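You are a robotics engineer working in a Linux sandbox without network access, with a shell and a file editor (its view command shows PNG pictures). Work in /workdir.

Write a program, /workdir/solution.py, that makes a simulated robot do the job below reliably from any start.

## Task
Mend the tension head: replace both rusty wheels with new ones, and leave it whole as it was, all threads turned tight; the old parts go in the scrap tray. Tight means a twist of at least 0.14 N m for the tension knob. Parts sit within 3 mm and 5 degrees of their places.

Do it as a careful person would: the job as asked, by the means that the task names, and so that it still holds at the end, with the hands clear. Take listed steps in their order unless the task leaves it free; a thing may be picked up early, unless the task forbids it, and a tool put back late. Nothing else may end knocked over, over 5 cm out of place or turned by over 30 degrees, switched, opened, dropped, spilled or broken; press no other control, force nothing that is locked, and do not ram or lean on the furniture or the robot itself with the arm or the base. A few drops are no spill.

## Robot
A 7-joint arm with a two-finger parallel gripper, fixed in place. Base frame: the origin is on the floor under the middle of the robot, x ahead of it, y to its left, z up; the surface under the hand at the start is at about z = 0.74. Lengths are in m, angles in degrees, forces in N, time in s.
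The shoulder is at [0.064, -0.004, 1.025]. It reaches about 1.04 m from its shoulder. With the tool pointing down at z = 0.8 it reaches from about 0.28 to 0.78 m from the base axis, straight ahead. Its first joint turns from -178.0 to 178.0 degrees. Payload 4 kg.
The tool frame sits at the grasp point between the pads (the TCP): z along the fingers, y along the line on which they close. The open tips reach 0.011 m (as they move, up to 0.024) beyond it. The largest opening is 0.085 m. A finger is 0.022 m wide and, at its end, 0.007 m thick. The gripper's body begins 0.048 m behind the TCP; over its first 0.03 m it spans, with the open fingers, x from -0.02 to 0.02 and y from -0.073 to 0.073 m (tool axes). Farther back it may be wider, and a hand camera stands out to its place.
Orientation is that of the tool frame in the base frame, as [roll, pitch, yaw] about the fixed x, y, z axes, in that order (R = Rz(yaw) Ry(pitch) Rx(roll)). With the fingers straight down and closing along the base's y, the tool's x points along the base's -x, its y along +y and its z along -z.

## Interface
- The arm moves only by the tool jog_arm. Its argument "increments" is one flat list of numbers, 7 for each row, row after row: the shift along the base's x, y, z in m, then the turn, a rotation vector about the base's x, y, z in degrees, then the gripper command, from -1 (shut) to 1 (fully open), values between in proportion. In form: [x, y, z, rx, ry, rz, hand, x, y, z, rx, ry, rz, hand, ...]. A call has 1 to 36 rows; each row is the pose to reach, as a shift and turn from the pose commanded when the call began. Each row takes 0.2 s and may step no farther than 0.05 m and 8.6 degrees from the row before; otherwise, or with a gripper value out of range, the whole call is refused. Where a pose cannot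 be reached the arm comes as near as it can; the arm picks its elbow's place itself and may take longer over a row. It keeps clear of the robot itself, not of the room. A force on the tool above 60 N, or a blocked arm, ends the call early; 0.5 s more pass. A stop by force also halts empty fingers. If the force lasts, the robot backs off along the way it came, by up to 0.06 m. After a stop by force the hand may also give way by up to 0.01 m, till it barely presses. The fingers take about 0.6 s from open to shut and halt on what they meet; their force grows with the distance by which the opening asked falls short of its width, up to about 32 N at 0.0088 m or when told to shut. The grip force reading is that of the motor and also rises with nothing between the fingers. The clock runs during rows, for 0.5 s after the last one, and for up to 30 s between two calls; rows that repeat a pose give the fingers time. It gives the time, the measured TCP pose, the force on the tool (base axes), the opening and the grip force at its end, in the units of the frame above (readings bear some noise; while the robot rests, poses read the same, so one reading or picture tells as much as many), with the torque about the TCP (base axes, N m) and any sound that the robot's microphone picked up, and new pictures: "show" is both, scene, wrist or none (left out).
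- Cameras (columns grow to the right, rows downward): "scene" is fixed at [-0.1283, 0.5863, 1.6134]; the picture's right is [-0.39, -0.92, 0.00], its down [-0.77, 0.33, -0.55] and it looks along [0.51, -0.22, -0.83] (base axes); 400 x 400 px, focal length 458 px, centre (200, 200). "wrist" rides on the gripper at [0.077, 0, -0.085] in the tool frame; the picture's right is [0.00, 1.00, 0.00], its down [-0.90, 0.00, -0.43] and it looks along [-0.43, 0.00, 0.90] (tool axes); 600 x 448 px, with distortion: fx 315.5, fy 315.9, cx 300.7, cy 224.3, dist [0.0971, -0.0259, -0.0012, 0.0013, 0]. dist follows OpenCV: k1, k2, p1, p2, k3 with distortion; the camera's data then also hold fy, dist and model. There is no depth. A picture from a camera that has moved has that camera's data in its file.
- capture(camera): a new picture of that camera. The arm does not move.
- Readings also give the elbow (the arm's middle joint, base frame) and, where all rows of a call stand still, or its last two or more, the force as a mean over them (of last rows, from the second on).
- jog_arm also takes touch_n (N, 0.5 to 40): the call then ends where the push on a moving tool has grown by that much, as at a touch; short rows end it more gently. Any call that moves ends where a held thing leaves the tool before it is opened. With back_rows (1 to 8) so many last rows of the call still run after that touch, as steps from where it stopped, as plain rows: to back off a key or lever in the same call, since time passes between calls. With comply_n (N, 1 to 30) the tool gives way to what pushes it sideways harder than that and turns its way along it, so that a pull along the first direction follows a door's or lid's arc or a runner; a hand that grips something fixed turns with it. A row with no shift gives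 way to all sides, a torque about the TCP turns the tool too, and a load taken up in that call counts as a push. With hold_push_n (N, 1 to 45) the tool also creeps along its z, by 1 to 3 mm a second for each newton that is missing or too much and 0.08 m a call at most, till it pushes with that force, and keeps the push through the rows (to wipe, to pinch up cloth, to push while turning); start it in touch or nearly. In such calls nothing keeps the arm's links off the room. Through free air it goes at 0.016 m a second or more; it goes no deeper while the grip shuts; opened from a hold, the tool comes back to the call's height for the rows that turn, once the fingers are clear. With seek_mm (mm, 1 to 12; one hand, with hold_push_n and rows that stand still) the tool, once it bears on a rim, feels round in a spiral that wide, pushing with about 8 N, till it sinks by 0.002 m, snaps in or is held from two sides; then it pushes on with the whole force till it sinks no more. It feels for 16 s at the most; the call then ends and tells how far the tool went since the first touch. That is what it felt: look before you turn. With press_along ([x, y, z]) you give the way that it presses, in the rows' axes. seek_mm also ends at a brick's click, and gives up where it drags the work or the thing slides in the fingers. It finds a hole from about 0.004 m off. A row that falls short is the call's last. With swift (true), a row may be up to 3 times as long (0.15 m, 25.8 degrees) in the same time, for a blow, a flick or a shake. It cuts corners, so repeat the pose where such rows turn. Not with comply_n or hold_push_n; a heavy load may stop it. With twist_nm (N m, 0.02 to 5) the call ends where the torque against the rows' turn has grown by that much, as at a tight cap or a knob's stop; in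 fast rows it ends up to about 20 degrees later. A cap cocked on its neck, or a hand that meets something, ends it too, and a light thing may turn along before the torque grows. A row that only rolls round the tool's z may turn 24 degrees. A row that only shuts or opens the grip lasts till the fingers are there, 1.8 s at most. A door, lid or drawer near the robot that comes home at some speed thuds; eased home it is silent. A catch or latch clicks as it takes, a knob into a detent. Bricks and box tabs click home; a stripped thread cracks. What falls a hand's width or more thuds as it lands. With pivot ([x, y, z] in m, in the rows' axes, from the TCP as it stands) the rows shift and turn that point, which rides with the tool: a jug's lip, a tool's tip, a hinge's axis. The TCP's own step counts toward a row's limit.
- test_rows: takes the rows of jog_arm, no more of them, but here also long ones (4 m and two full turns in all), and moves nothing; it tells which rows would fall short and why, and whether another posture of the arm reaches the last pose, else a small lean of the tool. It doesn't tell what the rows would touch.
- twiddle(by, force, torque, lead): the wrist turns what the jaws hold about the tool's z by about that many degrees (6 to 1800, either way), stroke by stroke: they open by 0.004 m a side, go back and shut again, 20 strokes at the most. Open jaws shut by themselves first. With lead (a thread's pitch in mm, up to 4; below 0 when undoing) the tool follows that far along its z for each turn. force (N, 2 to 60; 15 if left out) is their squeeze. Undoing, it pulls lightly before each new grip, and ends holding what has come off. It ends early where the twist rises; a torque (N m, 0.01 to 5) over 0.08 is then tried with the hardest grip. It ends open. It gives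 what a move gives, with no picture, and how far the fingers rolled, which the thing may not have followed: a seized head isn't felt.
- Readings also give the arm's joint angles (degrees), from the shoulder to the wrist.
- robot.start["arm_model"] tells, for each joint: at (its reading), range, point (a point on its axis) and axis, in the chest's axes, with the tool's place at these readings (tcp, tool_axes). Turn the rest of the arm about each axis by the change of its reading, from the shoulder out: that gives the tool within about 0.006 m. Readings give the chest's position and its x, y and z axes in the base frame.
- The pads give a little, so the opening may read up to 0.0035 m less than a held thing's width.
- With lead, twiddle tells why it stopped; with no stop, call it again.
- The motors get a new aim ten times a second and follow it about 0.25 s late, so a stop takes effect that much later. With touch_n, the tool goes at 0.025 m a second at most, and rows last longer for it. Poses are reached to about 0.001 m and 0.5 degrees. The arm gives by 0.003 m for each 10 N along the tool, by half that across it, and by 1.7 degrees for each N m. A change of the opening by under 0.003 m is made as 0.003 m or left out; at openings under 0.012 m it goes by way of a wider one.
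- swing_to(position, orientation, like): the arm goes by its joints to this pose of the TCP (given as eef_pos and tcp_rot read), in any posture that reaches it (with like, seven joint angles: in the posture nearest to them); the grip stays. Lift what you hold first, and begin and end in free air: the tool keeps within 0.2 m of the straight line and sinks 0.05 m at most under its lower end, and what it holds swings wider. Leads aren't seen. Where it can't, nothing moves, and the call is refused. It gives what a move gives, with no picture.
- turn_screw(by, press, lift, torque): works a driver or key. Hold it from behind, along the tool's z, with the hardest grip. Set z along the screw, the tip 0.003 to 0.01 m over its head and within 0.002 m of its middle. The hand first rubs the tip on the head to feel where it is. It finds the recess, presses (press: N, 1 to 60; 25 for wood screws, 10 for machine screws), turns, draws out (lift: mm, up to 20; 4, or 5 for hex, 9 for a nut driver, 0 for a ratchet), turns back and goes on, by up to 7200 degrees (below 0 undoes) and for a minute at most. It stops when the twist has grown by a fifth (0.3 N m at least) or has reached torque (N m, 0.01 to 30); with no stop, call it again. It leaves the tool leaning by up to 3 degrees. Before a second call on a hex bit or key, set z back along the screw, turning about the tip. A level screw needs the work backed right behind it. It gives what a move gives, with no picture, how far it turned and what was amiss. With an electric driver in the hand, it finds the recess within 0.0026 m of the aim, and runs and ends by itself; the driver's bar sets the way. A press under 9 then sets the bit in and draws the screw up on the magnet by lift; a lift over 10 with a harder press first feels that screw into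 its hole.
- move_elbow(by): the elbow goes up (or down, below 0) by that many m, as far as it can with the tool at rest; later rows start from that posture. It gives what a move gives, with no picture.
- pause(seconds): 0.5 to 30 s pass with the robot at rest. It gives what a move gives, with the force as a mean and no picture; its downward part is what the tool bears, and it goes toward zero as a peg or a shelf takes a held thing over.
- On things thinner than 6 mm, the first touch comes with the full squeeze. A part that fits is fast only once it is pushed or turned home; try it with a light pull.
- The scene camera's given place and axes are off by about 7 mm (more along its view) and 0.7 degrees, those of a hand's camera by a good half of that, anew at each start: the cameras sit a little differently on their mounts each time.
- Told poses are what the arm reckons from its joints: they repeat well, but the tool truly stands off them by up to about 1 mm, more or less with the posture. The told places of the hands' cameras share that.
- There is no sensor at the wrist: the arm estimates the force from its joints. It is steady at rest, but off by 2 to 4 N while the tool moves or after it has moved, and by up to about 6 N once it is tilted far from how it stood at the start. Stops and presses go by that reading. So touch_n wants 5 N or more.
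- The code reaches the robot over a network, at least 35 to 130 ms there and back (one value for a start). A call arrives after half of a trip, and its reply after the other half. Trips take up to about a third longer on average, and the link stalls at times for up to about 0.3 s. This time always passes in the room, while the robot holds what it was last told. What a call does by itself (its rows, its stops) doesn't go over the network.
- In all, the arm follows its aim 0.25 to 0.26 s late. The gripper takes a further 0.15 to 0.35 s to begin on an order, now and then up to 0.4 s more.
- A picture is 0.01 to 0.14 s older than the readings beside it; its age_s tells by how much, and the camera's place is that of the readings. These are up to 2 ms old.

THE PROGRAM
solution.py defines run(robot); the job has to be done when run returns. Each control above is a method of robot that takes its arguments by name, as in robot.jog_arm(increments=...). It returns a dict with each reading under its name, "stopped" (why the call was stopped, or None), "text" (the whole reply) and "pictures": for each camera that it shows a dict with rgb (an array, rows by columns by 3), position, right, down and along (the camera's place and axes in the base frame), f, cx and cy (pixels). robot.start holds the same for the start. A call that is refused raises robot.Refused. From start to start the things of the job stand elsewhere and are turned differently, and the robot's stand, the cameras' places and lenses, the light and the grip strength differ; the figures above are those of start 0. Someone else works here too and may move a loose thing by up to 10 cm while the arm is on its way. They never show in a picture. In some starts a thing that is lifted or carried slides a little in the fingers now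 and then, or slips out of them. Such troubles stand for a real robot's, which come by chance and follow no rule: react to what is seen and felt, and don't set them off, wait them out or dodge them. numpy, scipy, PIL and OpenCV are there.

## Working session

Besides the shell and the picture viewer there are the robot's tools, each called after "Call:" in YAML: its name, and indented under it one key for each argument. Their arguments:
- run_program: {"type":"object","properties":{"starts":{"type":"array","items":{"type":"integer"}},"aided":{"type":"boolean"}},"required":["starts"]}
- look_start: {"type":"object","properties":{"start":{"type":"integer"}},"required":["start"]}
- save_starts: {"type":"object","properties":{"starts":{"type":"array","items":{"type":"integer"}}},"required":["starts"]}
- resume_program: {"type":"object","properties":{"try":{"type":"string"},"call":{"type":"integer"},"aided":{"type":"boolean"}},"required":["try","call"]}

Start 0 reads:
t: 0.0
eef_pos: [0.3333, 0.3164, 1.0778]
tcp_rot: [180.0, 0.0, -180.0]
wrist_force: [0.0, 0.0, 0.0]
moment: [-0.02, 0.01, 0.01]
opening: 0.0852
finger_force: 0.0
joint angles: [45.1, 14.9, -5.2, 83.2, 1.3, 81.9, 129.7]
elbow: [0.14, 0.073, 1.4312]
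chest position: [-0.0, 0.0002, 1.0249]
chest axes: [[1.0, 0.0002, 0.0], [-0.0002, 1.0, 0.0], [0.0, 0.0, 1.0]]
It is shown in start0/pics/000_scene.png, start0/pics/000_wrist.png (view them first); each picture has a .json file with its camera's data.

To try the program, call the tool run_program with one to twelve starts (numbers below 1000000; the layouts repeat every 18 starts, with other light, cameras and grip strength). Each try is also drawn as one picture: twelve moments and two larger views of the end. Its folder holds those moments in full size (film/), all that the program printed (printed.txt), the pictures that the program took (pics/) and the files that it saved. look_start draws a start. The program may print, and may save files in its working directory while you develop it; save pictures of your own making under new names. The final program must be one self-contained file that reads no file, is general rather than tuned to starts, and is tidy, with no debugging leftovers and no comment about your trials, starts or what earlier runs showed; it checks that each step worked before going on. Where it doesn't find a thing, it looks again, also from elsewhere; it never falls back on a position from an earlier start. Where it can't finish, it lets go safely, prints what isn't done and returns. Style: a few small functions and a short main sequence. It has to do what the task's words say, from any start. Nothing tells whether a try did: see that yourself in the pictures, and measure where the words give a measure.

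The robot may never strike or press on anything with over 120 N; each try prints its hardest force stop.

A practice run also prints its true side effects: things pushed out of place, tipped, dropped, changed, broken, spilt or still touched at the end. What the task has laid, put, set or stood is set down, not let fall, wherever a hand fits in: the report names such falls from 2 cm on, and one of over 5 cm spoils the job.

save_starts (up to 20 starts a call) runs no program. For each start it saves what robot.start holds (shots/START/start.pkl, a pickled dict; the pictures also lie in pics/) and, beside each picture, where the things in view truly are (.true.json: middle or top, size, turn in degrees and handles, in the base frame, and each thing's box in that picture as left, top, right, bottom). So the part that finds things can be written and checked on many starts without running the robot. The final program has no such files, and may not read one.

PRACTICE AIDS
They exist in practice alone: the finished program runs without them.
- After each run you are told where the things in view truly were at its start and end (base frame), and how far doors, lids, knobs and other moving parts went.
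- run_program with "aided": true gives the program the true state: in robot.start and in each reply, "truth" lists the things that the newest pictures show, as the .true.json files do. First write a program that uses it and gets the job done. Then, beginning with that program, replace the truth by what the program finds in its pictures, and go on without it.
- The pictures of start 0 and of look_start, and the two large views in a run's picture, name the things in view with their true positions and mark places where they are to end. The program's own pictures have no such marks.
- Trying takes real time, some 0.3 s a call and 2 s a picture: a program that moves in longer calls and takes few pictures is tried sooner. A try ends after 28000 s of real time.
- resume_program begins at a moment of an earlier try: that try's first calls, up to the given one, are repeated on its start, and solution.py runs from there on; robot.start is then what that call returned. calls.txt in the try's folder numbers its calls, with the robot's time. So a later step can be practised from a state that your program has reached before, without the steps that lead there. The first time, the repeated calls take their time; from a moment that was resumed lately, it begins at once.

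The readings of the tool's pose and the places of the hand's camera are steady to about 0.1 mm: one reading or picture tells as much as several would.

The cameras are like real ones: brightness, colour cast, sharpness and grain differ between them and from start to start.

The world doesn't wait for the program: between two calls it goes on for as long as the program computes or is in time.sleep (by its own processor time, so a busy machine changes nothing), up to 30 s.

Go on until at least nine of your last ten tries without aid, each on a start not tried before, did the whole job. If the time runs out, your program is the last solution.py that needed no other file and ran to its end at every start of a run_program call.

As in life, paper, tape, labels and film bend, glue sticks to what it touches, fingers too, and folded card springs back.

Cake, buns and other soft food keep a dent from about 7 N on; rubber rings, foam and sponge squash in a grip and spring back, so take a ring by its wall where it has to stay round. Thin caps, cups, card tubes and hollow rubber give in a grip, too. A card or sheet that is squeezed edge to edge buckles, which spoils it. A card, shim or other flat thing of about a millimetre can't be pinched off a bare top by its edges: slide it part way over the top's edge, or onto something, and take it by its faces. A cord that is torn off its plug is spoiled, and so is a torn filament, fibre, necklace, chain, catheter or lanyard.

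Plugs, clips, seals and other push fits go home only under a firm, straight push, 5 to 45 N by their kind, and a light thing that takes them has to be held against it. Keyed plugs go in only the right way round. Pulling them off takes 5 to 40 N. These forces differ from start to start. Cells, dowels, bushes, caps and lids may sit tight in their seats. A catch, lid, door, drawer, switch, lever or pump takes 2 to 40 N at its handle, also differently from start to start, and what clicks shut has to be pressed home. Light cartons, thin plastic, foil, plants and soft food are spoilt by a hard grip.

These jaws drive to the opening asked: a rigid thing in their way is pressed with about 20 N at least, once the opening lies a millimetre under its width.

```bash
cd /workdir; ls -laR . | head -50; cat start0/pics/*.json
```

```text
.:
total 16
drwxr-xr-x  4 agent agent 4096 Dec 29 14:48 .
drwxr-xr-x 22 root  root  4096 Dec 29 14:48 ..
drwxr-xr-x  2 agent agent 4096 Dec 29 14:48 pics
drwxr-xr-x  3 agent agent 4096 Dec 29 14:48 start0

./pics:
total 8
drwxr-xr-x 2 agent agent 4096 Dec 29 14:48 .
drwxr-xr-x 4 agent agent 4096 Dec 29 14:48 ..

./start0:
total 12
drwxr-xr-x 3 agent agent 4096 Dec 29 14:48 .
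drwxr-xr-x 4 agent agent 4096 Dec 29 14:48 ..
drwxr-xr-x 2 agent agent 4096 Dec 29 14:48 pics

./start0/pics:
total 700
drwxr-xr-x 2 agent agent   4096 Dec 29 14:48 .
drwxr-xr-x 3 agent agent   4096 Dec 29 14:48 ..
-rw-r--r-- 1 agent agent    199 Jan  1  1970 000_scene.json
-rw-r--r-- 1 agent agent 276588 Jan  1  1970 000_scene.png
-rw-r--r-- 1 agent agent    270 Jan  1  1970 000_wrist.json
-rw-r--r-- 1 agent agent 419483 Jan  1  1970 000_wrist.png
{"position": [-0.1283, 0.5863, 1.6134], "right": [-0.3932, -0.9195, 0.0], "down": [-0.7668, 0.3279, -0.5518], "along": [0.5074, -0.217, -0.8339], "f": 457.8, "cx": 200.0, "cy": 200.0, "age_s": 0.121}{"position": [0.2564, 0.3176, 1.1631], "right": [-0.0007, 1.0, -0.0], "down": [0.903, 0.0006, 0.4296], "along": [0.4296, 0.0003, -0.903], "f": 315.5, "cx": 300.7, "cy": 224.3, "fy": 315.9, "dist": [0.0971, -0.0259, -0.0012, 0.0013, 0], "model": "radial", "age_s": 0.089}
```

View /workdir/start0/pics/000_scene.png

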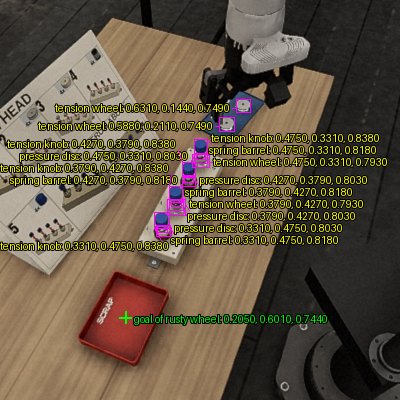

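View /workdir/start0/pics/000_wrist.png

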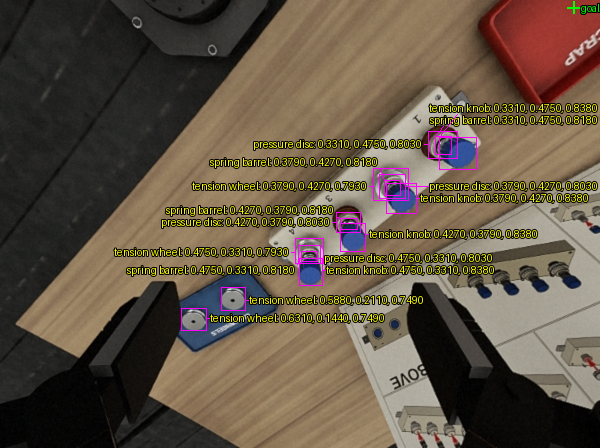

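Call:
save_starts:
  starts: [0,1,2,3,4,5,6,7,8,9,10,11,12,13,14,15,16,17]

```text
shots/0: start.pkl, pics/000_scene.true.json, pics/000_wrist.true.json
shots/1: start.pkl, pics/000_scene.true.json, pics/000_wrist.true.json
shots/2: start.pkl, pics/000_scene.true.json, pics/000_wrist.true.json
shots/3: start.pkl, pics/000_scene.true.json, pics/000_wrist.true.json
shots/4: start.pkl, pics/000_scene.true.json, pics/000_wrist.true.json
shots/5: start.pkl, pics/000_scene.true.json, pics/000_wrist.true.json
shots/6: start.pkl, pics/000_scene.true.json, pics/000_wrist.true.json
shots/7: start.pkl, pics/000_scene.true.json, pics/000_wrist.true.json
shots/8: start.pkl, pics/000_scene.true.json, pics/000_wrist.true.json
shots/9: start.pkl, pics/000_scene.true.json, pics/000_wrist.true.json
shots/10: start.pkl, pics/000_scene.true.json, pics/000_wrist.true.json
shots/11: start.pkl, pics/000_scene.true.json, pics/000_wrist.true.json
shots/12: start.pkl, pics/000_scene.true.json, pics/000_wrist.true.json
shots/13: start.pkl, pics/000_scene.true.json, pics/000_wrist.true.json
shots/14: start.pkl, pics/000_scene.true.json, pics/000_wrist.true.json
shots/15: start.pkl, pics/000_scene.true.json, pics/000_wrist.true.json
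shots/16: start.pkl, pics/000_scene.true.json, pics/000_wrist.true.json
shots/17: start.pkl, pics/000_scene.true.json, pics/000_wrist.true.json
```

```bash
cd /workdir; ls -R shots | head -40; ls pics | head; nproc; python3 -c "import cv2,scipy,numpy;print(cv2.__version__,scipy.__version__,numpy.__version__)"; python3 --version
```

```text
shots:
0
1
10
11
12
13
14
15
16
17
2
3
4
5
6
7
8
9

shots/0:
pics
start.pkl

shots/0/pics:
000_scene.json
000_scene.png
000_scene.true.json
000_wrist.json
000_wrist.png
000_wrist.true.json

shots/1:
pics
start.pkl

shots/1/pics:
000_scene.json
000_scene.png
000_scene.true.json
2
4.12.0 1.16.1 2.3.5
Python 3.13.15
```

```bash
cd /workdir; cat shots/0/pics/000_scene.true.json; echo; python3 -c "
import pickle
s=pickle.load(open('shots/0/start.pkl','rb'))
for k,v in s.items():
    if k=='pictures':
        for c,p in v.items(): print(c,{a:(b if a!='rgb' else b.shape) for a,b in p.items()})
    else: print(k,v)
"
python3 -c "
from PIL import Image
import numpy as np
W=Image.new('RGB',(400*5,400*4))
for i in range(18):
    W.paste(Image.open(f'shots/{i}/pics/000_scene.png'),((i%5)*400,(i//5)*400))
W.save('m_scene.png')
W=Image.new('RGB',(600*3,448*3))
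for i in range(9):
    W.paste(Image.open(f'shots/{i}/pics/000_wrist.png'),((i%3)*600,(i//3)*448))
W.save('m_wrist.png')
"
```

```text
{"time_s": 0.0, "things": [{"name": "tension wheel", "centre": [0.588, 0.211, 0.749], "size": [0.038, 0.036, 0.01], "yaw": -148.0, "tilt": 0, "foot_top_z": [0.744, 0.754], "box": [219, 117, 234, 131]}, {"name": "pressure disc", "centre": [0.331, 0.475, 0.803], "size": [0.028, 0.027, 0.01], "yaw": -45.0, "tilt": 0, "foot_top_z": [0.798, 0.808], "box": [156, 225, 170, 236]}, {"name": "spring barrel", "centre": [0.331, 0.475, 0.818], "size": [0.02, 0.019, 0.02], "yaw": -45.0, "tilt": 0, "foot_top_z": [0.808, 0.828], "box": [157, 226, 167, 232]}, {"name": "tension wheel", "centre": [0.379, 0.427, 0.793], "size": [0.038, 0.036, 0.01], "yaw": -45.0, "tilt": 0, "foot_top_z": [0.788, 0.798], "box": [167, 199, 185, 215]}, {"name": "pressure disc", "centre": [0.379, 0.427, 0.803], "size": [0.028, 0.027, 0.01], "yaw": -45.0, "tilt": 0, "foot_top_z": [0.798, 0.808], "box": [169, 199, 183, 210]}, {"name": "spring barrel", "centre": [0.379, 0.427, 0.818], "size": [0.02, 0.019, 0.02], "yaw": -45.0, "tilt": 0, "foot_top_z": [0.808, 0.828], "box": [171, 200, 181, 206]}, {"name": "tension wheel", "centre": [0.631, 0.144, 0.749], "size": [0.038, 0.036, 0.01], "yaw": -148.0, "tilt": 0, "foot_top_z": [0.744, 0.754], "box": [236, 99, 250, 112]}, {"name": "pressure disc", "centre": [0.427, 0.379, 0.803], "size": [0.028, 0.027, 0.01], "yaw": -45.0, "tilt": 0, "foot_top_z": [0.798, 0.808], "box": [182, 175, 195, 186]}, {"name": "spring barrel", "centre": [0.427, 0.379, 0.818], "size": [0.02, 0.019, 0.02], "yaw": -45.0, "tilt": 0, "foot_top_z": [0.808, 0.828], "box": [184, 176, 193, 182]}, {"name": "tension wheel", "centre": [0.475, 0.331, 0.793], "size": [0.038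, 0.036, 0.01], "yaw": -45.0, "tilt": 0, "foot_top_z": [0.788, 0.798], "box": [192, 154, 209, 167]}, {"name": "pressure disc", "centre": [0.475, 0.331, 0.803], "size": [0.028, 0.027, 0.01], "yaw": -45.0, "tilt": 0, "foot_top_z": [0.798, 0.808], "box": [194, 153, 207, 163]}, {"name": "spring barrel", "centre": [0.475, 0.331, 0.818], "size": [0.02, 0.019, 0.02], "yaw": -45.0, "tilt": 0, "foot_top_z": [0.808, 0.828], "box": [196, 153, 205, 159]}, {"name": "tension knob", "centre": [0.331, 0.475, 0.838], "size": [0.027, 0.026, 0.02], "yaw": -45.0, "tilt": 0, "foot_top_z": [0.828, 0.848], "box": [154, 212, 169, 228]}, {"name": "tension knob", "centre": [0.379, 0.427, 0.838], "size": [0.027, 0.026, 0.02], "yaw": -45.0, "tilt": 0, "foot_top_z": [0.828, 0.848], "box": [169, 186, 182, 202]}, {"name": "tension knob", "centre": [0.427, 0.379, 0.838], "size": [0.027, 0.026, 0.02], "yaw": -45.0, "tilt": 0, "foot_top_z": [0.828, 0.848], "box": [182, 162, 195, 177]}, {"name": "tension knob", "centre": [0.475, 0.331, 0.838], "size": [0.027, 0.026, 0.02], "yaw": -45.0, "tilt": 0, "foot_top_z": [0.828, 0.848], "box": [194, 139, 207, 154]}]}
stopped None
text t: 0.0
eef_pos: [0.3333, 0.3164, 1.0778]
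tcp_rot: [180.0, 0.0, -180.0]
wrist_force: [0.0, 0.0, 0.0]
moment: [-0.02, 0.01, 0.01]
opening: 0.0852
finger_force: 0.0
joint angles: [45.1, 14.9, -5.2, 83.2, 1.3, 81.9, 129.7]
elbow: [0.14, 0.073, 1.4312]
chest position: [-0.0, 0.0002, 1.0249]
chest axes: [[1.0, 0.0002, 0.0], [-0.0002, 1.0, 0.0], [0.0, 0.0, 1.0]]
t 0.0
eef_pos [0.3333, 0.3164, 1.0778]
tcp_rot [180.0, 0.0, -180.0]
wrist_force [0.0, 0.0, 0.0]
moment [-0.02, 0.01, 0.01]
opening 0.0852
finger_force 0.0
joint angles [45.1, 14.9, -5.2, 83.2, 1.3, 81.9, 129.7]
elbow [0.14, 0.073, 1.4312]
chest position [-0.0, 0.0002, 1.0249]
chest axes [[1.0, 0.0002, 0.0], [-0.0002, 1.0, 0.0], [0.0, 0.0, 1.0]]
scene {'position': array([-0.1283,  0.5863,  1.6134]), 'right': array([-0.3932, -0.9195,  0.    ]), 'down': array([-0.7668,  0.3279, -0.5518]), 'along': array([ 0.5074, -0.217 , -0.8339]), 'f': 457.8, 'cx': 200.0, 'cy': 200.0, 'age_s': 0.121, 'rgb': (400, 400, 3)}
wrist {'position': array([0.2564, 0.3176, 1.1631]), 'right': array([-7.e-04,  1.e+00, -0.e+00]), 'down': array([9.030e-01, 6.000e-04, 4.296e-01]), 'along': array([ 4.296e-01,  3.000e-04, -9.030e-01]), 'f': 315.5, 'cx': 300.7, 'cy': 224.3, 'fy': 315.9, 'dist': array([ 0.0971, -0.0259, -0.0012,  0.0013,  0.    ]), 'model': 'radial', 'age_s': 0.089, 'rgb': (448, 600, 3)}
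arm_model {'at': [45.12, 14.94, -5.16, 83.24, 1.33, 81.89, 129.73], 'range': [[-175.0, 175.0], [-126.0, 126.0], [-175.0, 175.0], [2.0, 145.0], [-175.0, 175.0], [-117.0, 117.0], [-175.0, 175.0]], 'point': [[0.06, 0.0, -0.1284], [0.0638, -0.0038, 0.0], [0.1066, 0.0301, 0.2033], [0.14, 0.0726, 0.4067], [0.2669, 0.2355, 0.3774], [0.3337, 0.3163, 0.3625], [0.3335, 0.3164, 0.195]], 'axis': [[0.0, 0.0, 1.0], [-0.7086, 0.7056, 0.0], [-0.1819, -0.1826, -0.9662], [-0.7671, 0.6412, 0.0232], [-0.6324, -0.7617, 0.1412], [-0.7694, 0.6388, 0.0003], [0.0003, 0.0, 1.0]], 'slides': [False, False, False, False, False, False, False], 'tcp': [0.3335, 0.3164, 0.053], 'tool_axes': [[-1.0, -0.0005, 0.0003], [-0.0005, 1.0, 0.0], [-0.0003, 0.0, -1.0]]}
```

View /workdir/m_scene.png

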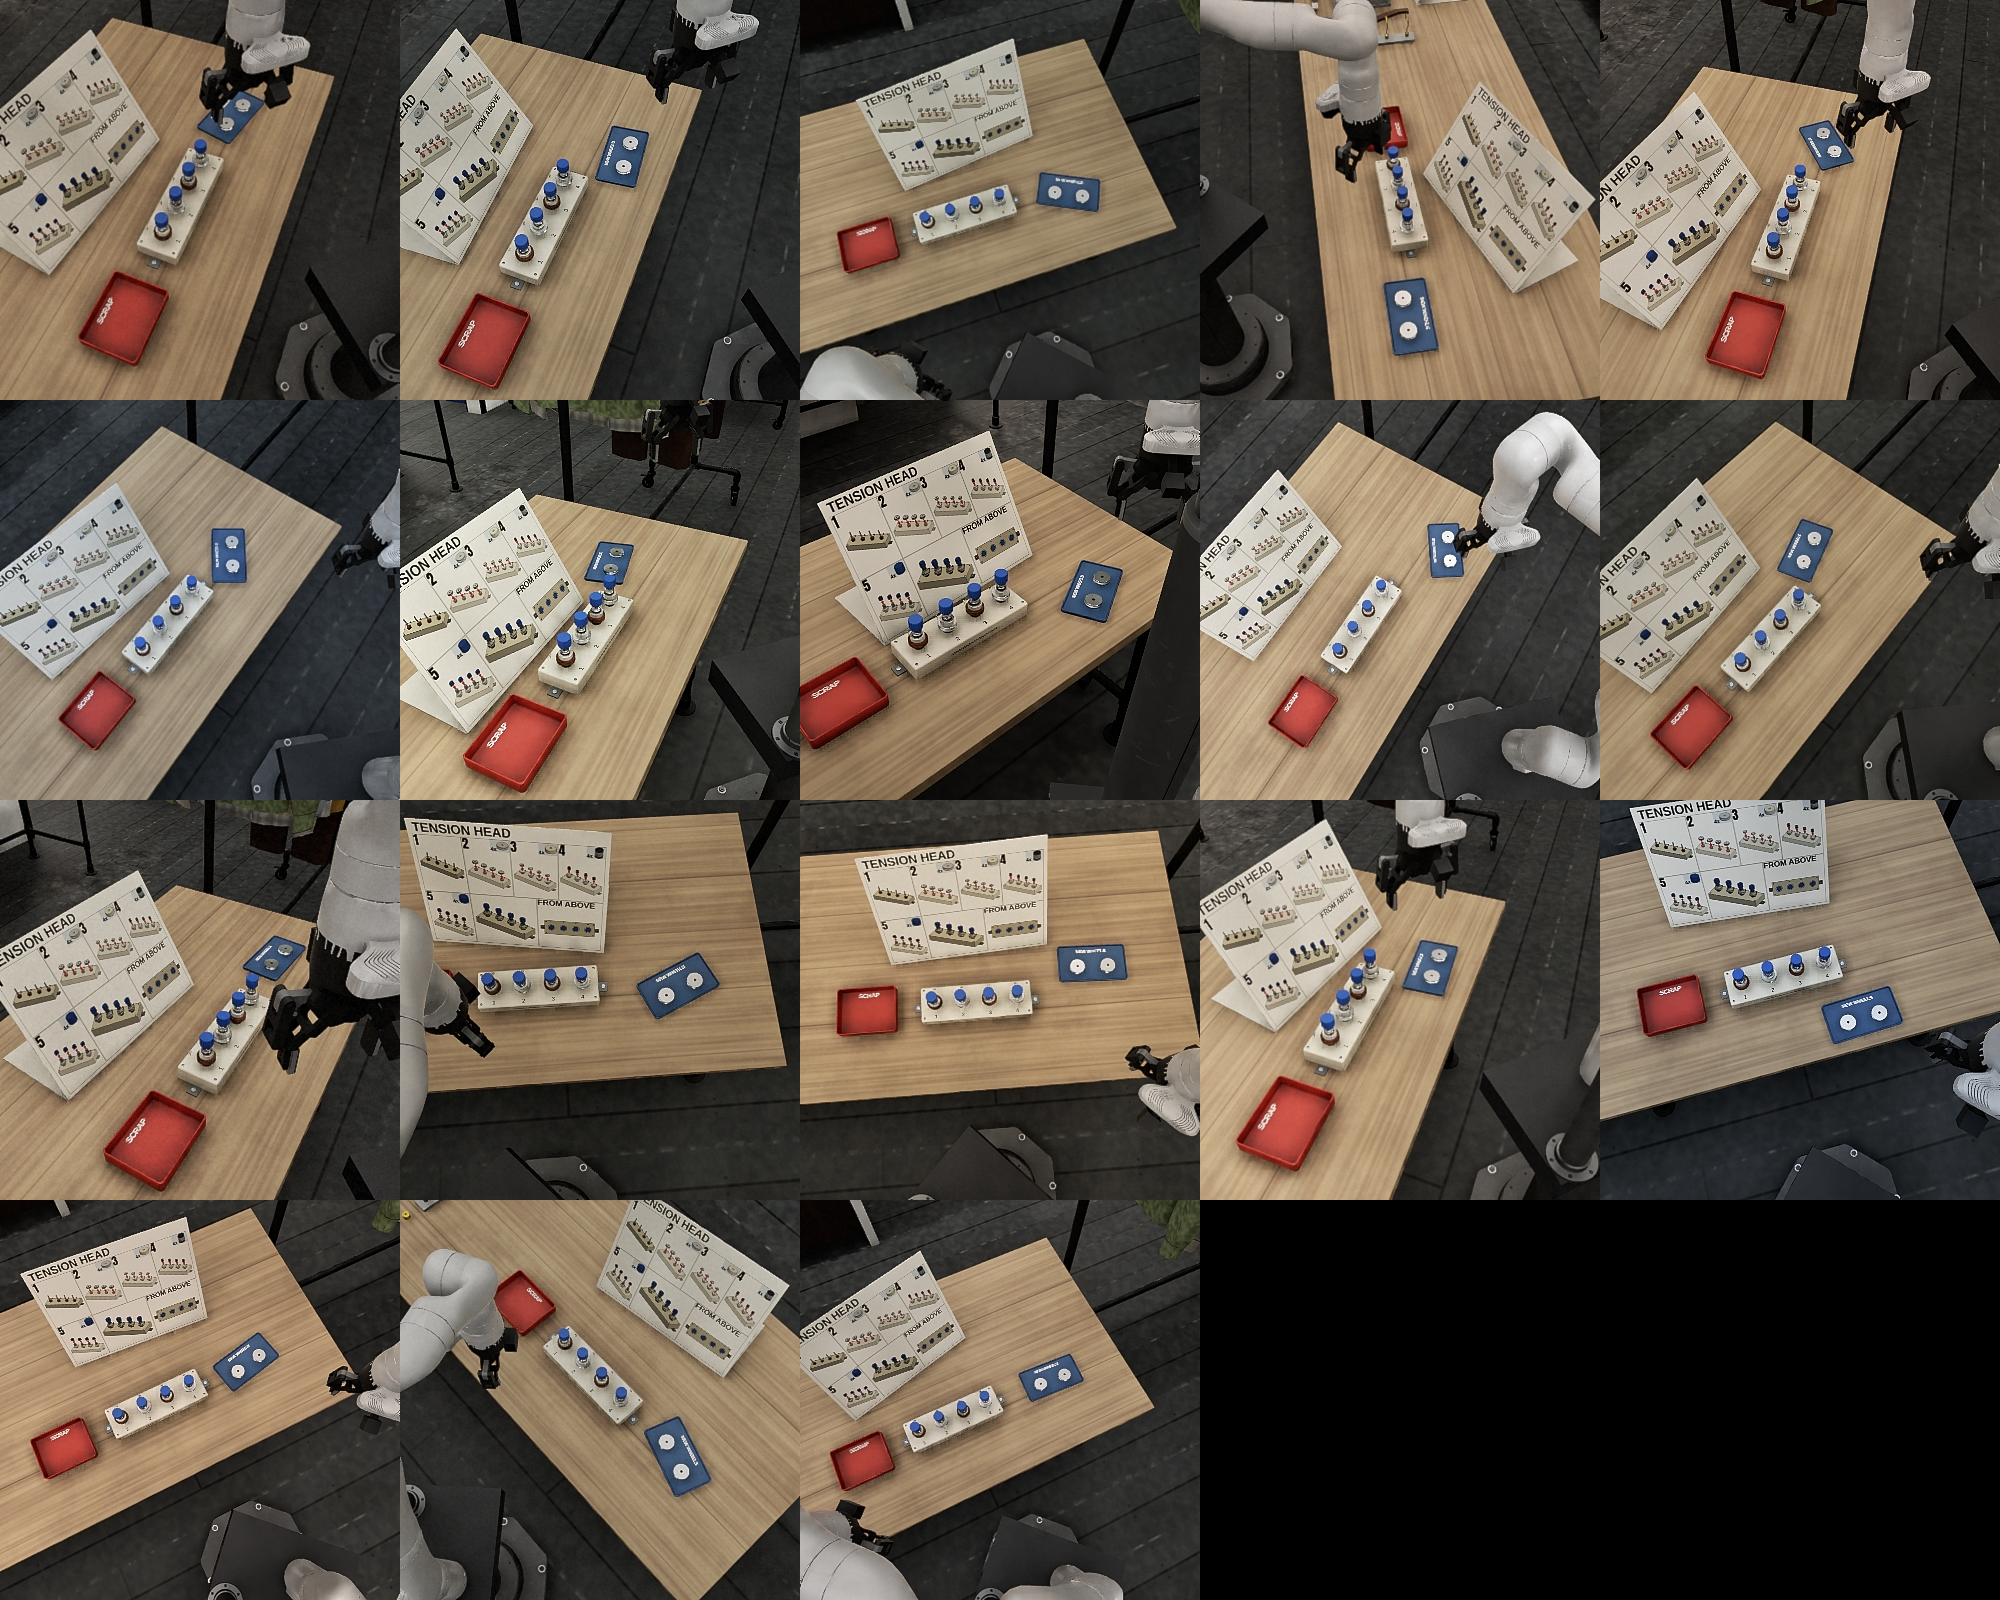

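View /workdir/m_wrist.png

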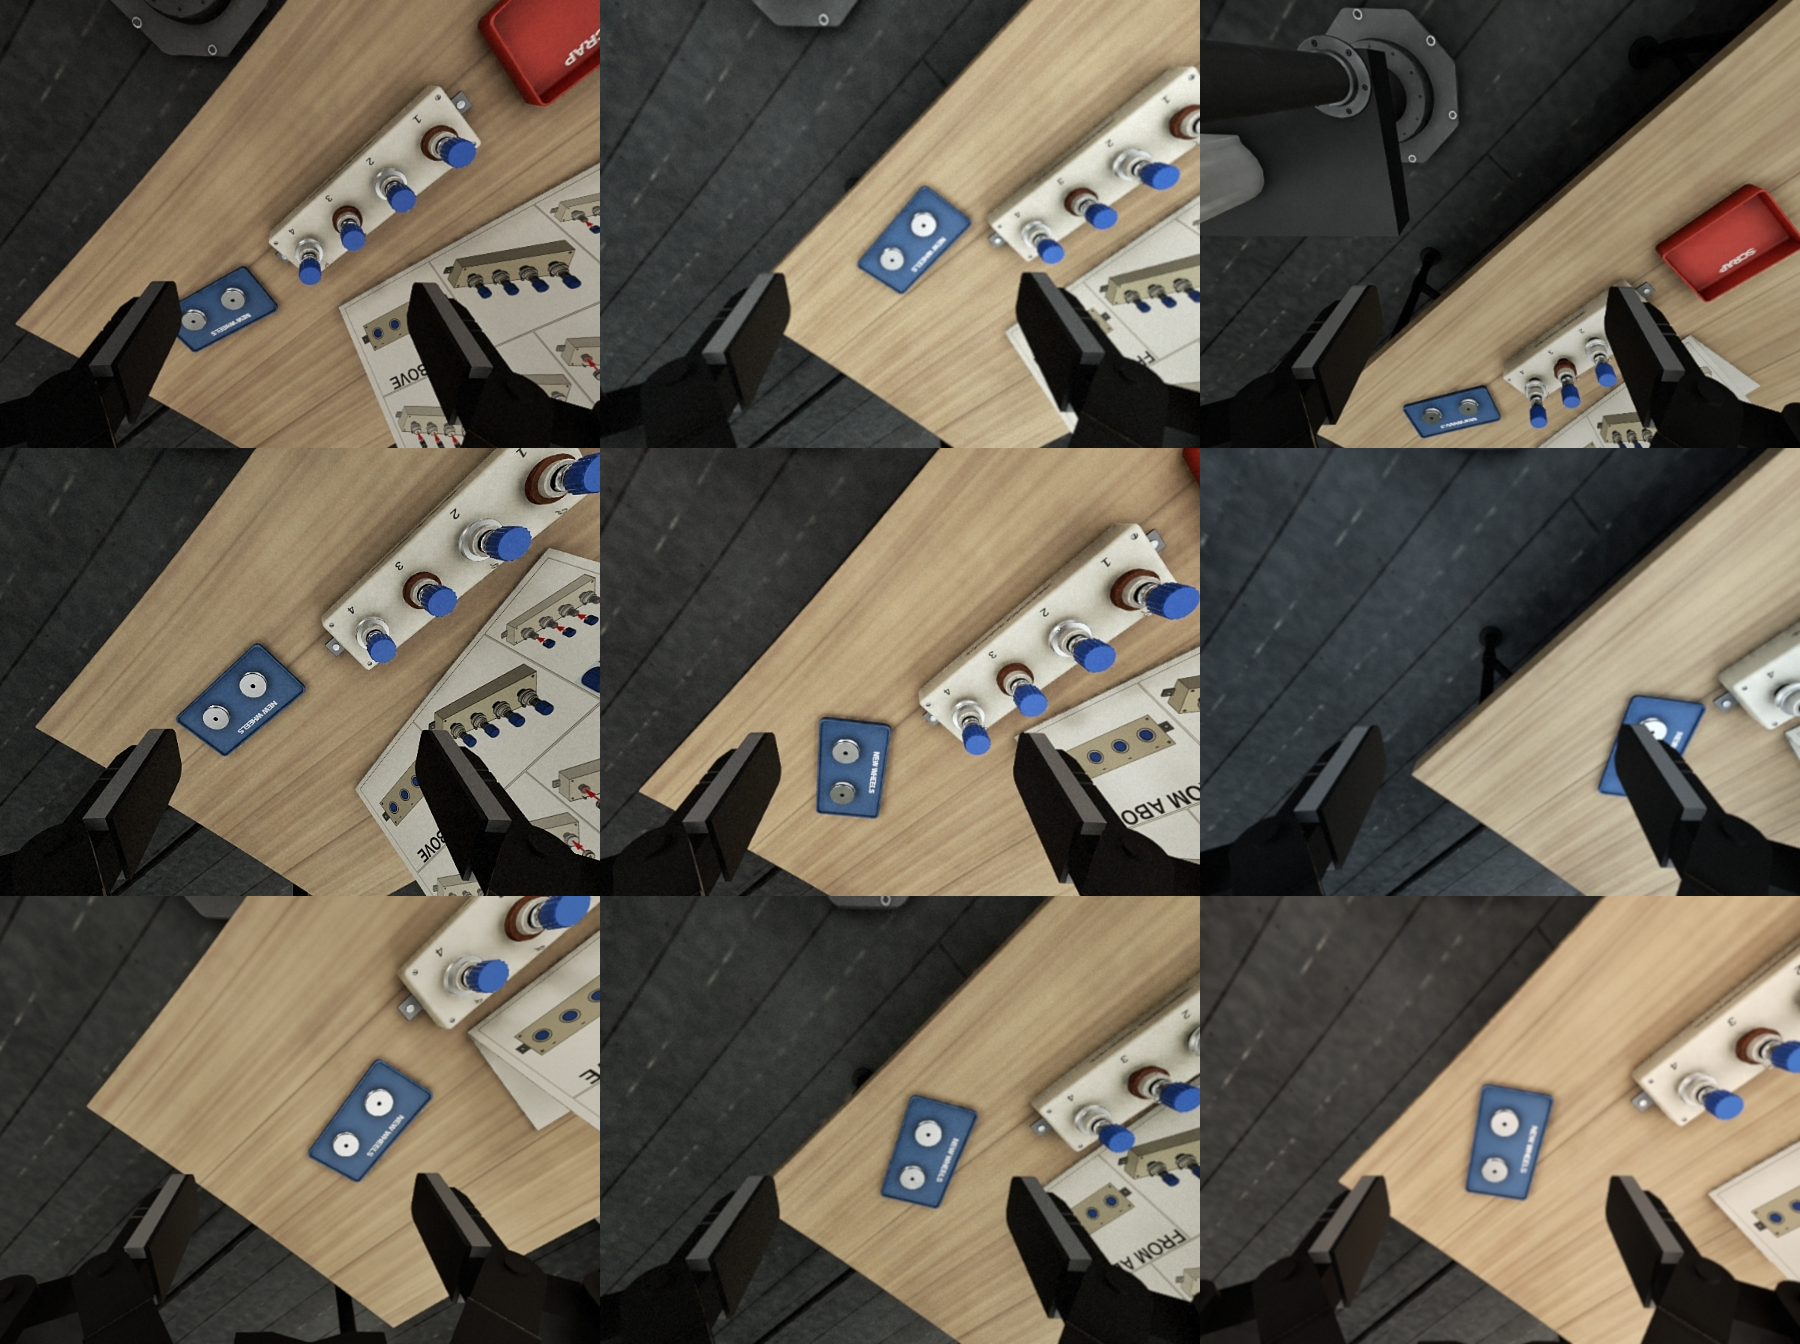

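```bash
cd /workdir; cat > tab.py <<'E'
import json,pickle,numpy as np
for i in range(18):
    s=pickle.load(open(f'shots/{i}/start.pkl','rb'))
    th={}
    for c in ('scene','wrist'):
        for t in json.load(open(f'shots/{i}/pics/000_{c}.true.json'))['things']:
            th[(t['name'],tuple(t['centre']))]=t
    print(i,'eef',s['eef_pos'],s['tcp_rot'],'j',s['joint angles'],'chest',s['chest position'], 'scene',s['pictures']['scene']['position'], s['pictures']['scene']['f'], s['pictures']['wrist']['f'])
    print('   knobs',[(t['centre'],t['yaw']) for k,t in th.items() if k[0]=='tension knob'])
    print('   wheels',[(t['centre'],t['yaw']) for k,t in th.items() if k[0]=='tension wheel'])
    print('   other',[(t['name'],t['centre'],t['size']) for k,t in th.items() if k[0] not in('tension wheel','tension knob','pressure disc','spring barrel')], set((t['name'],tuple(t['size'])) for t in th.values()) if i<3 else '')
E
python3 tab.py
```

```text
0 eef [0.3333, 0.3164, 1.0778] [180.0, 0.0, -180.0] j [45.1, 14.9, -5.2, 83.2, 1.3, 81.9, 129.7] chest [-0.0, 0.0002, 1.0249] scene [-0.1283  0.5863  1.6134] 457.8 315.5
   knobs [([0.331, 0.475, 0.838], -45.0), ([0.379, 0.427, 0.838], -45.0), ([0.427, 0.379, 0.838], -45.0), ([0.475, 0.331, 0.838], -45.0)]
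   wheels [([0.588, 0.211, 0.749], -148.0), ([0.379, 0.427, 0.793], -45.0), ([0.631, 0.144, 0.749], -148.0), ([0.475, 0.331, 0.793], -45.0)]
   other [] {('tension knob', (0.027, 0.026, 0.02)), ('pressure disc', (0.028, 0.027, 0.01)), ('spring barrel', (0.02, 0.019, 0.02)), ('tension wheel', (0.038, 0.036, 0.01))}
1 eef [0.4103, 0.2874, 1.1074] [-180.0, 0.0, -179.9] j [35.4, 19.5, -5.7, 71.5, 1.9, 89.1, 139.3] chest [-0.0, -0.0002, 1.0248] scene [-0.0748  0.6611  1.6489] 469.3 315.5
   knobs [([0.402, 0.617, 0.838], -45.0), ([0.45, 0.569, 0.838], -45.0), ([0.498, 0.521, 0.838], -45.0), ([0.546, 0.472, 0.838], -45.0)]
   wheels [([0.55, 0.318, 0.749], -129.0), ([0.45, 0.569, 0.793], -45.0), ([0.612, 0.268, 0.749], -129.0), ([0.546, 0.472, 0.793], -45.0)]
   other [] {('tension knob', (0.027, 0.026, 0.02)), ('pressure disc', (0.028, 0.027, 0.01)), ('spring barrel', (0.02, 0.019, 0.02)), ('tension wheel', (0.038, 0.036, 0.01))}
2 eef [0.0119, 0.3757, 1.0977] [180.0, -0.1, -179.9] j [96.3, 9.1, -0.9, 87.0, 0.1, 84.0, 82.9] chest [-0.0, 0.0, 1.0248] scene [0.1355 0.2743 1.7886] 377.9 315.5
   knobs [([0.295, 0.581, 0.838], -45.0), ([0.344, 0.533, 0.838], -45.0), ([0.392, 0.485, 0.838], -45.0), ([0.44, 0.437, 0.838], -45.0)]
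   wheels [([0.545, 0.311, 0.749], -161.0), ([0.344, 0.533, 0.793], -45.0), ([0.571, 0.235, 0.749], -161.0), ([0.44, 0.437, 0.793], -45.0)]
   other [('rusty wheel', [0.295, 0.581, 0.793], [0.038, 0.036, 0.01])] {('spring barrel', (0.02, 0.019, 0.02)), ('tension wheel', (0.038, 0.036, 0.01)), ('tension knob', (0.027, 0.026, 0.02)), ('pressure disc', (0.028, 0.027, 0.01)), ('rusty wheel', (0.038, 0.036, 0.01))}
3 eef [0.464, 0.283, 1.066] [179.9, 0.0, 180.0] j [26.1, 26.2, -14.8, 69.7, 6.5, 84.8, 140.0] chest [-0.0001, -0.0001, 1.0249] scene [ 0.943  -0.2864  1.8753] 549.5 315.5
   knobs [([0.366, 0.511, 0.838], -45.0), ([0.414, 0.463, 0.838], -45.0), ([0.462, 0.414, 0.838], -45.0), ([0.51, 0.366, 0.838], -45.0)]
   wheels [([0.602, 0.216, 0.749], -137.0), ([0.414, 0.463, 0.793], -45.0), ([0.656, 0.158, 0.749], -137.0), ([0.51, 0.366, 0.793], -45.0)]
   other [] 
4 eef [0.4819, 0.2516, 1.034] [179.9, 0.0, 180.0] j [16.8, 27.6, -22.9, 74.8, 10.5, 79.6, 140.8] chest [0.0002, -0.0001, 1.025] scene [0.0133 0.6618 1.5951] 421.8 315.5
   knobs [([0.472, 0.475, 0.838], -45.0), ([0.52, 0.427, 0.838], -45.0), ([0.568, 0.379, 0.838], -45.0), ([0.617, 0.331, 0.838], -45.0)]
   wheels [([0.706, 0.171, 0.749], -98.0), ([0.52, 0.427, 0.793], -45.0), ([0.785, 0.161, 0.749], -98.0), ([0.617, 0.331, 0.793], -45.0)]
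   other [] Traceback (most recent call last):
  File "/workdir/tab.py", line 7, in <module>
    th[(t['name'],tuple(t['centre']))]=t
                        ~^^^^^^^^^^
KeyError: 'centre'
```

Call:
look_start:
  start: 7

```text
t: 0.0
eef_pos: [0.4509, 0.0898, 1.0715]
tcp_rot: [-180.0, 0.0, -180.0]
wrist_force: [0.0, 0.0, -0.1]
moment: [0.02, 0.02, -0.04]
opening: 0.0853
finger_force: 0.0
joint angles: [-31.5, 24.4, -66.3, 86.0, 22.4, 84.2, 144.7]
elbow: [0.1989, -0.096, 1.41]
chest position: [-0.0001, 0.0, 1.0248]
chest axes: [[1.0, 0.0002, 0.0], [-0.0002, 1.0, 0.0], [0.0, 0.0, 1.0]]
pictures: runs/002_start7/pics/000_scene.png, runs/002_start7/pics/000_wrist.png
```

```bash
cd /workdir; cat > tab.py <<'E'
import json,pickle,numpy as np
for i in range(18):
    s=pickle.load(open(f'shots/{i}/start.pkl','rb'))
    th={}
    for c in ('scene','wrist'):
        for t in json.load(open(f'shots/{i}/pics/000_{c}.true.json'))['things']:
            if 'centre' not in t: print('   ??',t); continue
            th[(t['name'],tuple(t['centre']))]=t
    print(i,'eef',s['eef_pos'],'j',s['joint angles'])
    k=[t for k,t in th.items() if k[0]=='tension knob']
    print('   knobs',[t['centre'][:2] for t in k],k[0]['yaw'],k[0]['centre'][2], 'r',[round(np.hypot(*t['centre'][:2]),2) for t in k])
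    print('   wheels',[(t['centre'],t['yaw'],round(np.hypot(*t['centre'][:2]),2)) for k,t in th.items() if k[0]=='tension wheel' and t['centre'][2]<0.77])
    print('   other',[(t['name'],t['centre'],t['size']) for k,t in th.items() if k[0] not in('tension wheel','tension knob','pressure disc','spring barrel')])
E
python3 tab.py
```

```text
0 eef [0.3333, 0.3164, 1.0778] j [45.1, 14.9, -5.2, 83.2, 1.3, 81.9, 129.7]
   knobs [[0.331, 0.475], [0.379, 0.427], [0.427, 0.379], [0.475, 0.331]] -45.0 0.838 r [np.float64(0.58), np.float64(0.57), np.float64(0.57), np.float64(0.58)]
   wheels [([0.588, 0.211, 0.749], -148.0, np.float64(0.62)), ([0.631, 0.144, 0.749], -148.0, np.float64(0.65))]
   other []
1 eef [0.4103, 0.2874, 1.1074] j [35.4, 19.5, -5.7, 71.5, 1.9, 89.1, 139.3]
   knobs [[0.402, 0.617], [0.45, 0.569], [0.498, 0.521], [0.546, 0.472]] -45.0 0.838 r [np.float64(0.74), np.float64(0.73), np.float64(0.72), np.float64(0.72)]
   wheels [([0.55, 0.318, 0.749], -129.0, np.float64(0.64)), ([0.612, 0.268, 0.749], -129.0, np.float64(0.67))]
   other []
2 eef [0.0119, 0.3757, 1.0977] j [96.3, 9.1, -0.9, 87.0, 0.1, 84.0, 82.9]
   knobs [[0.295, 0.581], [0.344, 0.533], [0.392, 0.485], [0.44, 0.437]] -45.0 0.838 r [np.float64(0.65), np.float64(0.63), np.float64(0.62), np.float64(0.62)]
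   wheels [([0.545, 0.311, 0.749], -161.0, np.float64(0.63)), ([0.571, 0.235, 0.749], -161.0, np.float64(0.62))]
   other [('rusty wheel', [0.295, 0.581, 0.793], [0.038, 0.036, 0.01])]
3 eef [0.464, 0.283, 1.066] j [26.1, 26.2, -14.8, 69.7, 6.5, 84.8, 140.0]
   knobs [[0.366, 0.511], [0.414, 0.463], [0.462, 0.414], [0.51, 0.366]] -45.0 0.838 r [np.float64(0.63), np.float64(0.62), np.float64(0.62), np.float64(0.63)]
   wheels [([0.602, 0.216, 0.749], -137.0, np.float64(0.64)), ([0.656, 0.158, 0.749], -137.0, np.float64(0.67))]
   other []
4 eef [0.4819, 0.2516, 1.034] j [16.8, 27.6, -22.9, 74.8, 10.5, 79.6, 140.8]
   knobs [[0.472, 0.475], [0.52, 0.427], [0.568, 0.379], [0.617, 0.331]] -45.0 0.838 r [np.float64(0.67), np.float64(0.67), np.float64(0.68), np.float64(0.7)]
   wheels [([0.706, 0.171, 0.749], -98.0, np.float64(0.73)), ([0.785, 0.161, 0.749], -98.0, np.float64(0.8))]
   other []
   ?? {'name': 'tension scrap', 'top': [0.311, 0.636, 0.744], 'size': [0.144, 0.114], 'yaw': -45.0}
   ?? {'name': 'tension scrap', 'top': [0.311, 0.636, 0.744], 'size': [0.144, 0.114], 'yaw': -45.0}
5 eef [0.4587, 0.0291, 1.0394] j [-39.5, 24.7, -63.8, 91.0, 22.6, 78.4, 153.1]
   knobs [[0.437, 0.511], [0.485, 0.463], [0.533, 0.414], [0.581, 0.366]] -45.0 0.838 r [np.float64(0.67), np.float64(0.67), np.float64(0.67), np.float64(0.69)]
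   wheels [([0.659, 0.24, 0.749], -99.0, np.float64(0.7)), ([0.738, 0.228, 0.749], -99.0, np.float64(0.77))]
   other [('rusty wheel', [0.437, 0.511, 0.793], [0.038, 0.036, 0.01]), ('rusty wheel', [0.533, 0.414, 0.793], [0.038, 0.036, 0.01])]
6 eef [0.4384, 0.1957, 1.078] j [-2.2, 20.9, -43.4, 80.8, 14.4, 84.0, 139.3]
   knobs [[0.225, 0.511], [0.273, 0.463], [0.321, 0.414], [0.369, 0.366]] -45.0 0.838 r [np.float64(0.56), np.float64(0.54), np.float64(0.52), np.float64(0.52)]
   wheels [([0.528, 0.305, 0.749], -122.0, np.float64(0.61)), ([0.596, 0.262, 0.749], -122.0, np.float64(0.65))]
   other []
7 eef [0.4509, 0.0898, 1.0715] j [-31.5, 24.4, -66.3, 86.0, 22.4, 84.2, 144.7]
   knobs [[0.402, 0.475], [0.45, 0.427], [0.498, 0.379], [0.546, 0.331]] -45.0 0.838 r [np.float64(0.62), np.float64(0.62), np.float64(0.63), np.float64(0.64)]
   wheels [([0.588, 0.134, 0.749], -106.0, np.float64(0.6)), ([0.665, 0.113, 0.749], -106.0, np.float64(0.67))]
   other []
   ?? {'name': 'tension scrap', 'top': [0.276, 0.53, 0.744], 'size': [0.144, 0.114], 'yaw': -45.0}
   ?? {'name': 'tension scrap', 'top': [0.276, 0.53, 0.744], 'size': [0.144, 0.114], 'yaw': -45.0}
8 eef [0.4964, 0.0326, 1.0602] j [-34.0, 29.4, -62.9, 81.1, 26.1, 85.0, 152.0]
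   knobs [[0.402, 0.405], [0.45, 0.356], [0.498, 0.308], [0.546, 0.26]] -45.0 0.838 r [np.float64(0.57), np.float64(0.57), np.float64(0.59), np.float64(0.6)]
   wheels [([0.609, 0.038, 0.749], -100.0, np.float64(0.61)), ([0.688, 0.024, 0.749], -100.0, np.float64(0.69))]
   other [('rusty wheel', [0.402, 0.405, 0.793], [0.038, 0.036, 0.01]), ('rusty wheel', [0.498, 0.308, 0.793], [0.038, 0.036, 0.01]), ('spares tray', [0.65, 0.041, 0.744], [0.18, 0.1, 0.009])]
9 eef [0.332, 0.1772, 1.1304] j [23.8, 1.7, -9.4, 89.4, 0.3, 89.0, 146.8]
   knobs [[0.295, 0.581], [0.344, 0.533], [0.392, 0.485], [0.44, 0.437]] -45.0 0.838 r [np.float64(0.65), np.float64(0.63), np.float64(0.62), np.float64(0.62)]
   wheels [([0.576, 0.412, 0.749], -118.0, np.float64(0.71)), ([0.647, 0.375, 0.749], -118.0, np.float64(0.75))]
   other [('rusty wheel', [0.295, 0.581, 0.793], [0.038, 0.036, 0.01])]
10 eef [0.097, 0.3632, 1.1151] j [82.7, 7.1, -1.4, 86.1, 0.2, 86.8, 95.8]
   knobs [[0.402, 0.405], [0.45, 0.356], [0.498, 0.308], [0.546, 0.26]] -45.0 0.838 r [np.float64(0.57), np.float64(0.57), np.float64(0.59), np.float64(0.6)]
   wheels [([0.7, 0.143, 0.749], -140.0, np.float64(0.71)), ([0.752, 0.082, 0.749], -140.0, np.float64(0.76))]
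   other []
11 eef [0.2922, 0.3548, 1.0639] j [55.8, 15.8, -1.0, 84.5, 0.2, 79.6, 123.2]
   knobs [[0.402, 0.475], [0.45, 0.427], [0.498, 0.379], [0.546, 0.331]] -45.0 0.838 r [np.float64(0.62), np.float64(0.62), np.float64(0.63), np.float64(0.64)]
   wheels [([0.66, 0.166, 0.749], -110.0, np.float64(0.68)), ([0.735, 0.139, 0.749], -110.0, np.float64(0.75))]
   other []
   ?? {'name': 'tension scrap', 'top': [0.205, 0.601, 0.744], 'size': [0.144, 0.114], 'yaw': -45.0}
   ?? {'name': 'tension scrap', 'top': [0.205, 0.601, 0.744], 'size': [0.144, 0.114], 'yaw': -45.0}
12 eef [0.4608, 0.0041, 1.0364] j [-47.7, 47.5, -98.0, 91.3, 47.3, 94.8, 131.1]
   knobs [[0.331, 0.475], [0.379, 0.427], [0.427, 0.379], [0.475, 0.331]] -45.0 0.838 r [np.float64(0.58), np.float64(0.57), np.float64(0.57), np.float64(0.58)]
   wheels [([0.65, 0.267, 0.749], -137.0, np.float64(0.7)), ([0.705, 0.208, 0.749], -137.0, np.float64(0.74))]
   other [('rusty wheel', [0.331, 0.475, 0.793], [0.038, 0.036, 0.01]), ('rusty wheel', [0.427, 0.379, 0.793], [0.038, 0.036, 0.01]), ('spares tray', [0.685, 0.244, 0.744], [0.18, 0.1, 0.009])]
13 eef [0.3692, 0.2742, 1.0407] j [33.6, 15.5, -10.3, 89.5, 2.9, 75.2, 135.8]
   knobs [[0.331, 0.475], [0.379, 0.427], [0.427, 0.379], [0.475, 0.331]] -45.0 0.838 r [np.float64(0.58), np.float64(0.57), np.float64(0.57), np.float64(0.58)]
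   wheels [([0.442, 0.191, 0.749], -130.0, np.float64(0.48)), ([0.503, 0.139, 0.749], -130.0, np.float64(0.52))]
   other []
14 eef [0.3664, 0.0845, 1.1332] j [114.9, -19.3, 76.1, 91.6, 18.7, 93.1, 141.4]
   knobs [[0.402, 0.546], [0.45, 0.498], [0.498, 0.45], [0.546, 0.402]] -45.0 0.838 r [np.float64(0.68), np.float64(0.67), np.float64(0.67), np.float64(0.68)]
   wheels [([0.451, 0.281, 0.749], -133.0, np.float64(0.53)), ([0.509, 0.226, 0.749], -133.0, np.float64(0.56))]
   other [('rusty wheel', [0.402, 0.546, 0.793], [0.038, 0.036, 0.01])]
   ?? {'name': 'tension scrap', 'top': [0.17, 0.707, 0.744], 'size': [0.144, 0.114], 'yaw': -45.0}
   ?? {'name': 'tension scrap', 'top': [0.17, 0.707, 0.744], 'size': [0.144, 0.114], 'yaw': -45.0}
15 eef [0.4533, 0.0764, 1.057] j [-33.0, 24.4, -64.9, 88.3, 22.3, 81.6, 146.7]
   knobs [[0.295, 0.581], [0.344, 0.533], [0.392, 0.485], [0.44, 0.437]] -45.0 0.838 r [np.float64(0.65), np.float64(0.63), np.float64(0.62), np.float64(0.62)]
   wheels [([0.537, 0.322, 0.749], -123.0, np.float64(0.63)), ([0.604, 0.278, 0.749], -123.0, np.float64(0.66))]
   other [('rusty wheel', [0.295, 0.581, 0.793], [0.038, 0.036, 0.01]), ('rusty wheel', [0.392, 0.485, 0.793], [0.038, 0.036, 0.01]), ('spares tray', [0.576, 0.308, 0.744], [0.18, 0.1, 0.009])]
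16 eef [0.1829, 0.4218, 1.0462] j [73.5, 18.4, 0.0, 84.2, 0.0, 77.4, 106.5]
   knobs [[0.295, 0.581], [0.344, 0.533], [0.392, 0.485], [0.44, 0.437]] -45.0 0.838 r [np.float64(0.65), np.float64(0.63), np.float64(0.62), np.float64(0.62)]
   wheels [([0.558, 0.345, 0.749], -154.0, np.float64(0.66)), ([0.593, 0.274, 0.749], -154.0, np.float64(0.65))]
   other []
17 eef [0.0394, 0.4579, 1.0488] j [95.3, 20.7, 4.2, 80.4, -1.4, 78.9, 88.9]
   knobs [[0.295, 0.511], [0.344, 0.463], [0.392, 0.414], [0.44, 0.366]] -45.0 0.838 r [np.float64(0.59), np.float64(0.58), np.float64(0.57), np.float64(0.57)]
   wheels [([0.56, 0.233, 0.749], -138.0, np.float64(0.61)), ([0.613, 0.174, 0.749], -138.0, np.float64(0.64))]
   other []
```

View /workdir/runs/002_start7/pics/000_scene.png

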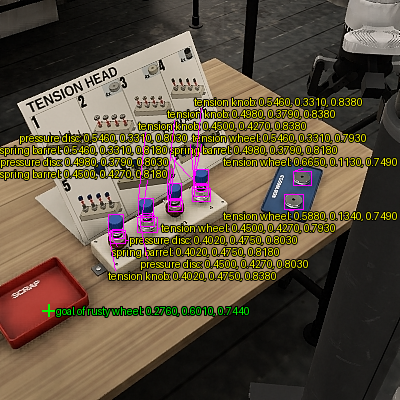

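```bash
cd /workdir; cat > lib0.py <<'E'
import numpy as np, cv2, pickle
from scipy.spatial.transform import Rotation as Rot

def down(psi, lean=0.0):
    a=np.radians(psi); x=np.array([np.cos(a),np.sin(a),0]); z=np.array([0,0,-1.0]); y=np.cross(z,x)
    R=np.column_stack([x,y,z])
    return R@Rot.from_euler('y',lean,degrees=True).as_matrix()

class Arm:
    def __init__(s,robot):
        s.r=robot; s.take(robot.start); s.g=1.0; s.log=[]
    def take(s,o):
        s.o=o; s.p=np.array(o['eef_pos']); s.R=Rot.from_euler('xyz',o['tcp_rot'],degrees=True).as_matrix(); return o
    def go(s,p,R=None,g=None,step=0.04,hold=0,**k):
        R=s.R if R is None else R
        if g is not None: s.g=g
        d=np.array(p)-s.p; rv=Rot.from_matrix(R@s.R.T).as_rotvec(degrees=True)
        n=int(max(1,np.ceil(np.linalg.norm(d)/step),np.ceil(np.linalg.norm(rv)/8)))
        rows=[[*(d*i/n),*(rv*i/n),s.g] for i in list(range(1,n+1))+[n]*hold]
        k.setdefault('show','none')
        return s.take(s.r.jog_arm(increments=[float(v) for r in rows for v in r],**k))
    def say(s,tag):
        print('--',tag, s.o['text'].replace('\n',' | '))
    def snap(s,tag,cam='wrist'):
        o=s.r.capture(camera=cam)
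        s.log.append((tag,s.p.copy(),s.R.copy(),o))
        pickle.dump(s.log,open('log.pkl','wb'))
        return o
E
cat lib0.py > solution.py; cat >> solution.py <<'E'

def run(robot):
    a=Arm(robot)
    print(robot.start.get('truth'))
    k=np.array([0.331,0.475,0.848]); u=np.array([1,-1,0])/2**.5; n=np.array([1,1,0])/2**.5
    mid=k+u*0.102
    a.go(mid-n*0.02+[0,0,0.2],down(225)); a.say('over'); o=a.snap('over'); print(o.keys()); print(o['text'])
    a.go(mid-n*0.02+[0,0,0.2],down(225,-30)); a.say('board'); a.snap('board')
    a.go(mid+n*0.03+[0,0,0.12],down(225,-25)); a.say('board'); a.snap('board')
    a.go(mid-n*0.02+[0,0,0.2],down(225))
    a.go(k+[0,0,0.10],down(225)); a.say('k1'); a.snap('k1')
    a.go(k+[0,0,0.04],down(225)); a.say('k1'); a.snap('k1')
    a.go(k-n*0.07+[0,0,0.04],down(225,-25)); a.say('k1'); a.snap('k1')
    a.go(k-n*0.06+[0,0,-0.02],down(225,-35)); a.say('k1'); a.snap('k1')
    a.go(k+u*0.068-n*0.06+[0,0,-0.02],down(225,-35)); a.say('k1'); a.snap('k1')
    a.go(k+u*0.068-n*0.06+[0,0,0.1],down(225))
    w=np.array([0.588,0.211,0.754])
    a.go(w+[0,0,0.2],down(225)); a.snap('w')
    a.go(w+[0,0,0.06],down(225)); a.snap('w'); a.snap('s','scene')
    a.go(w+[0,0,0.2],down(225))
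E
```

```text
(no output)
```

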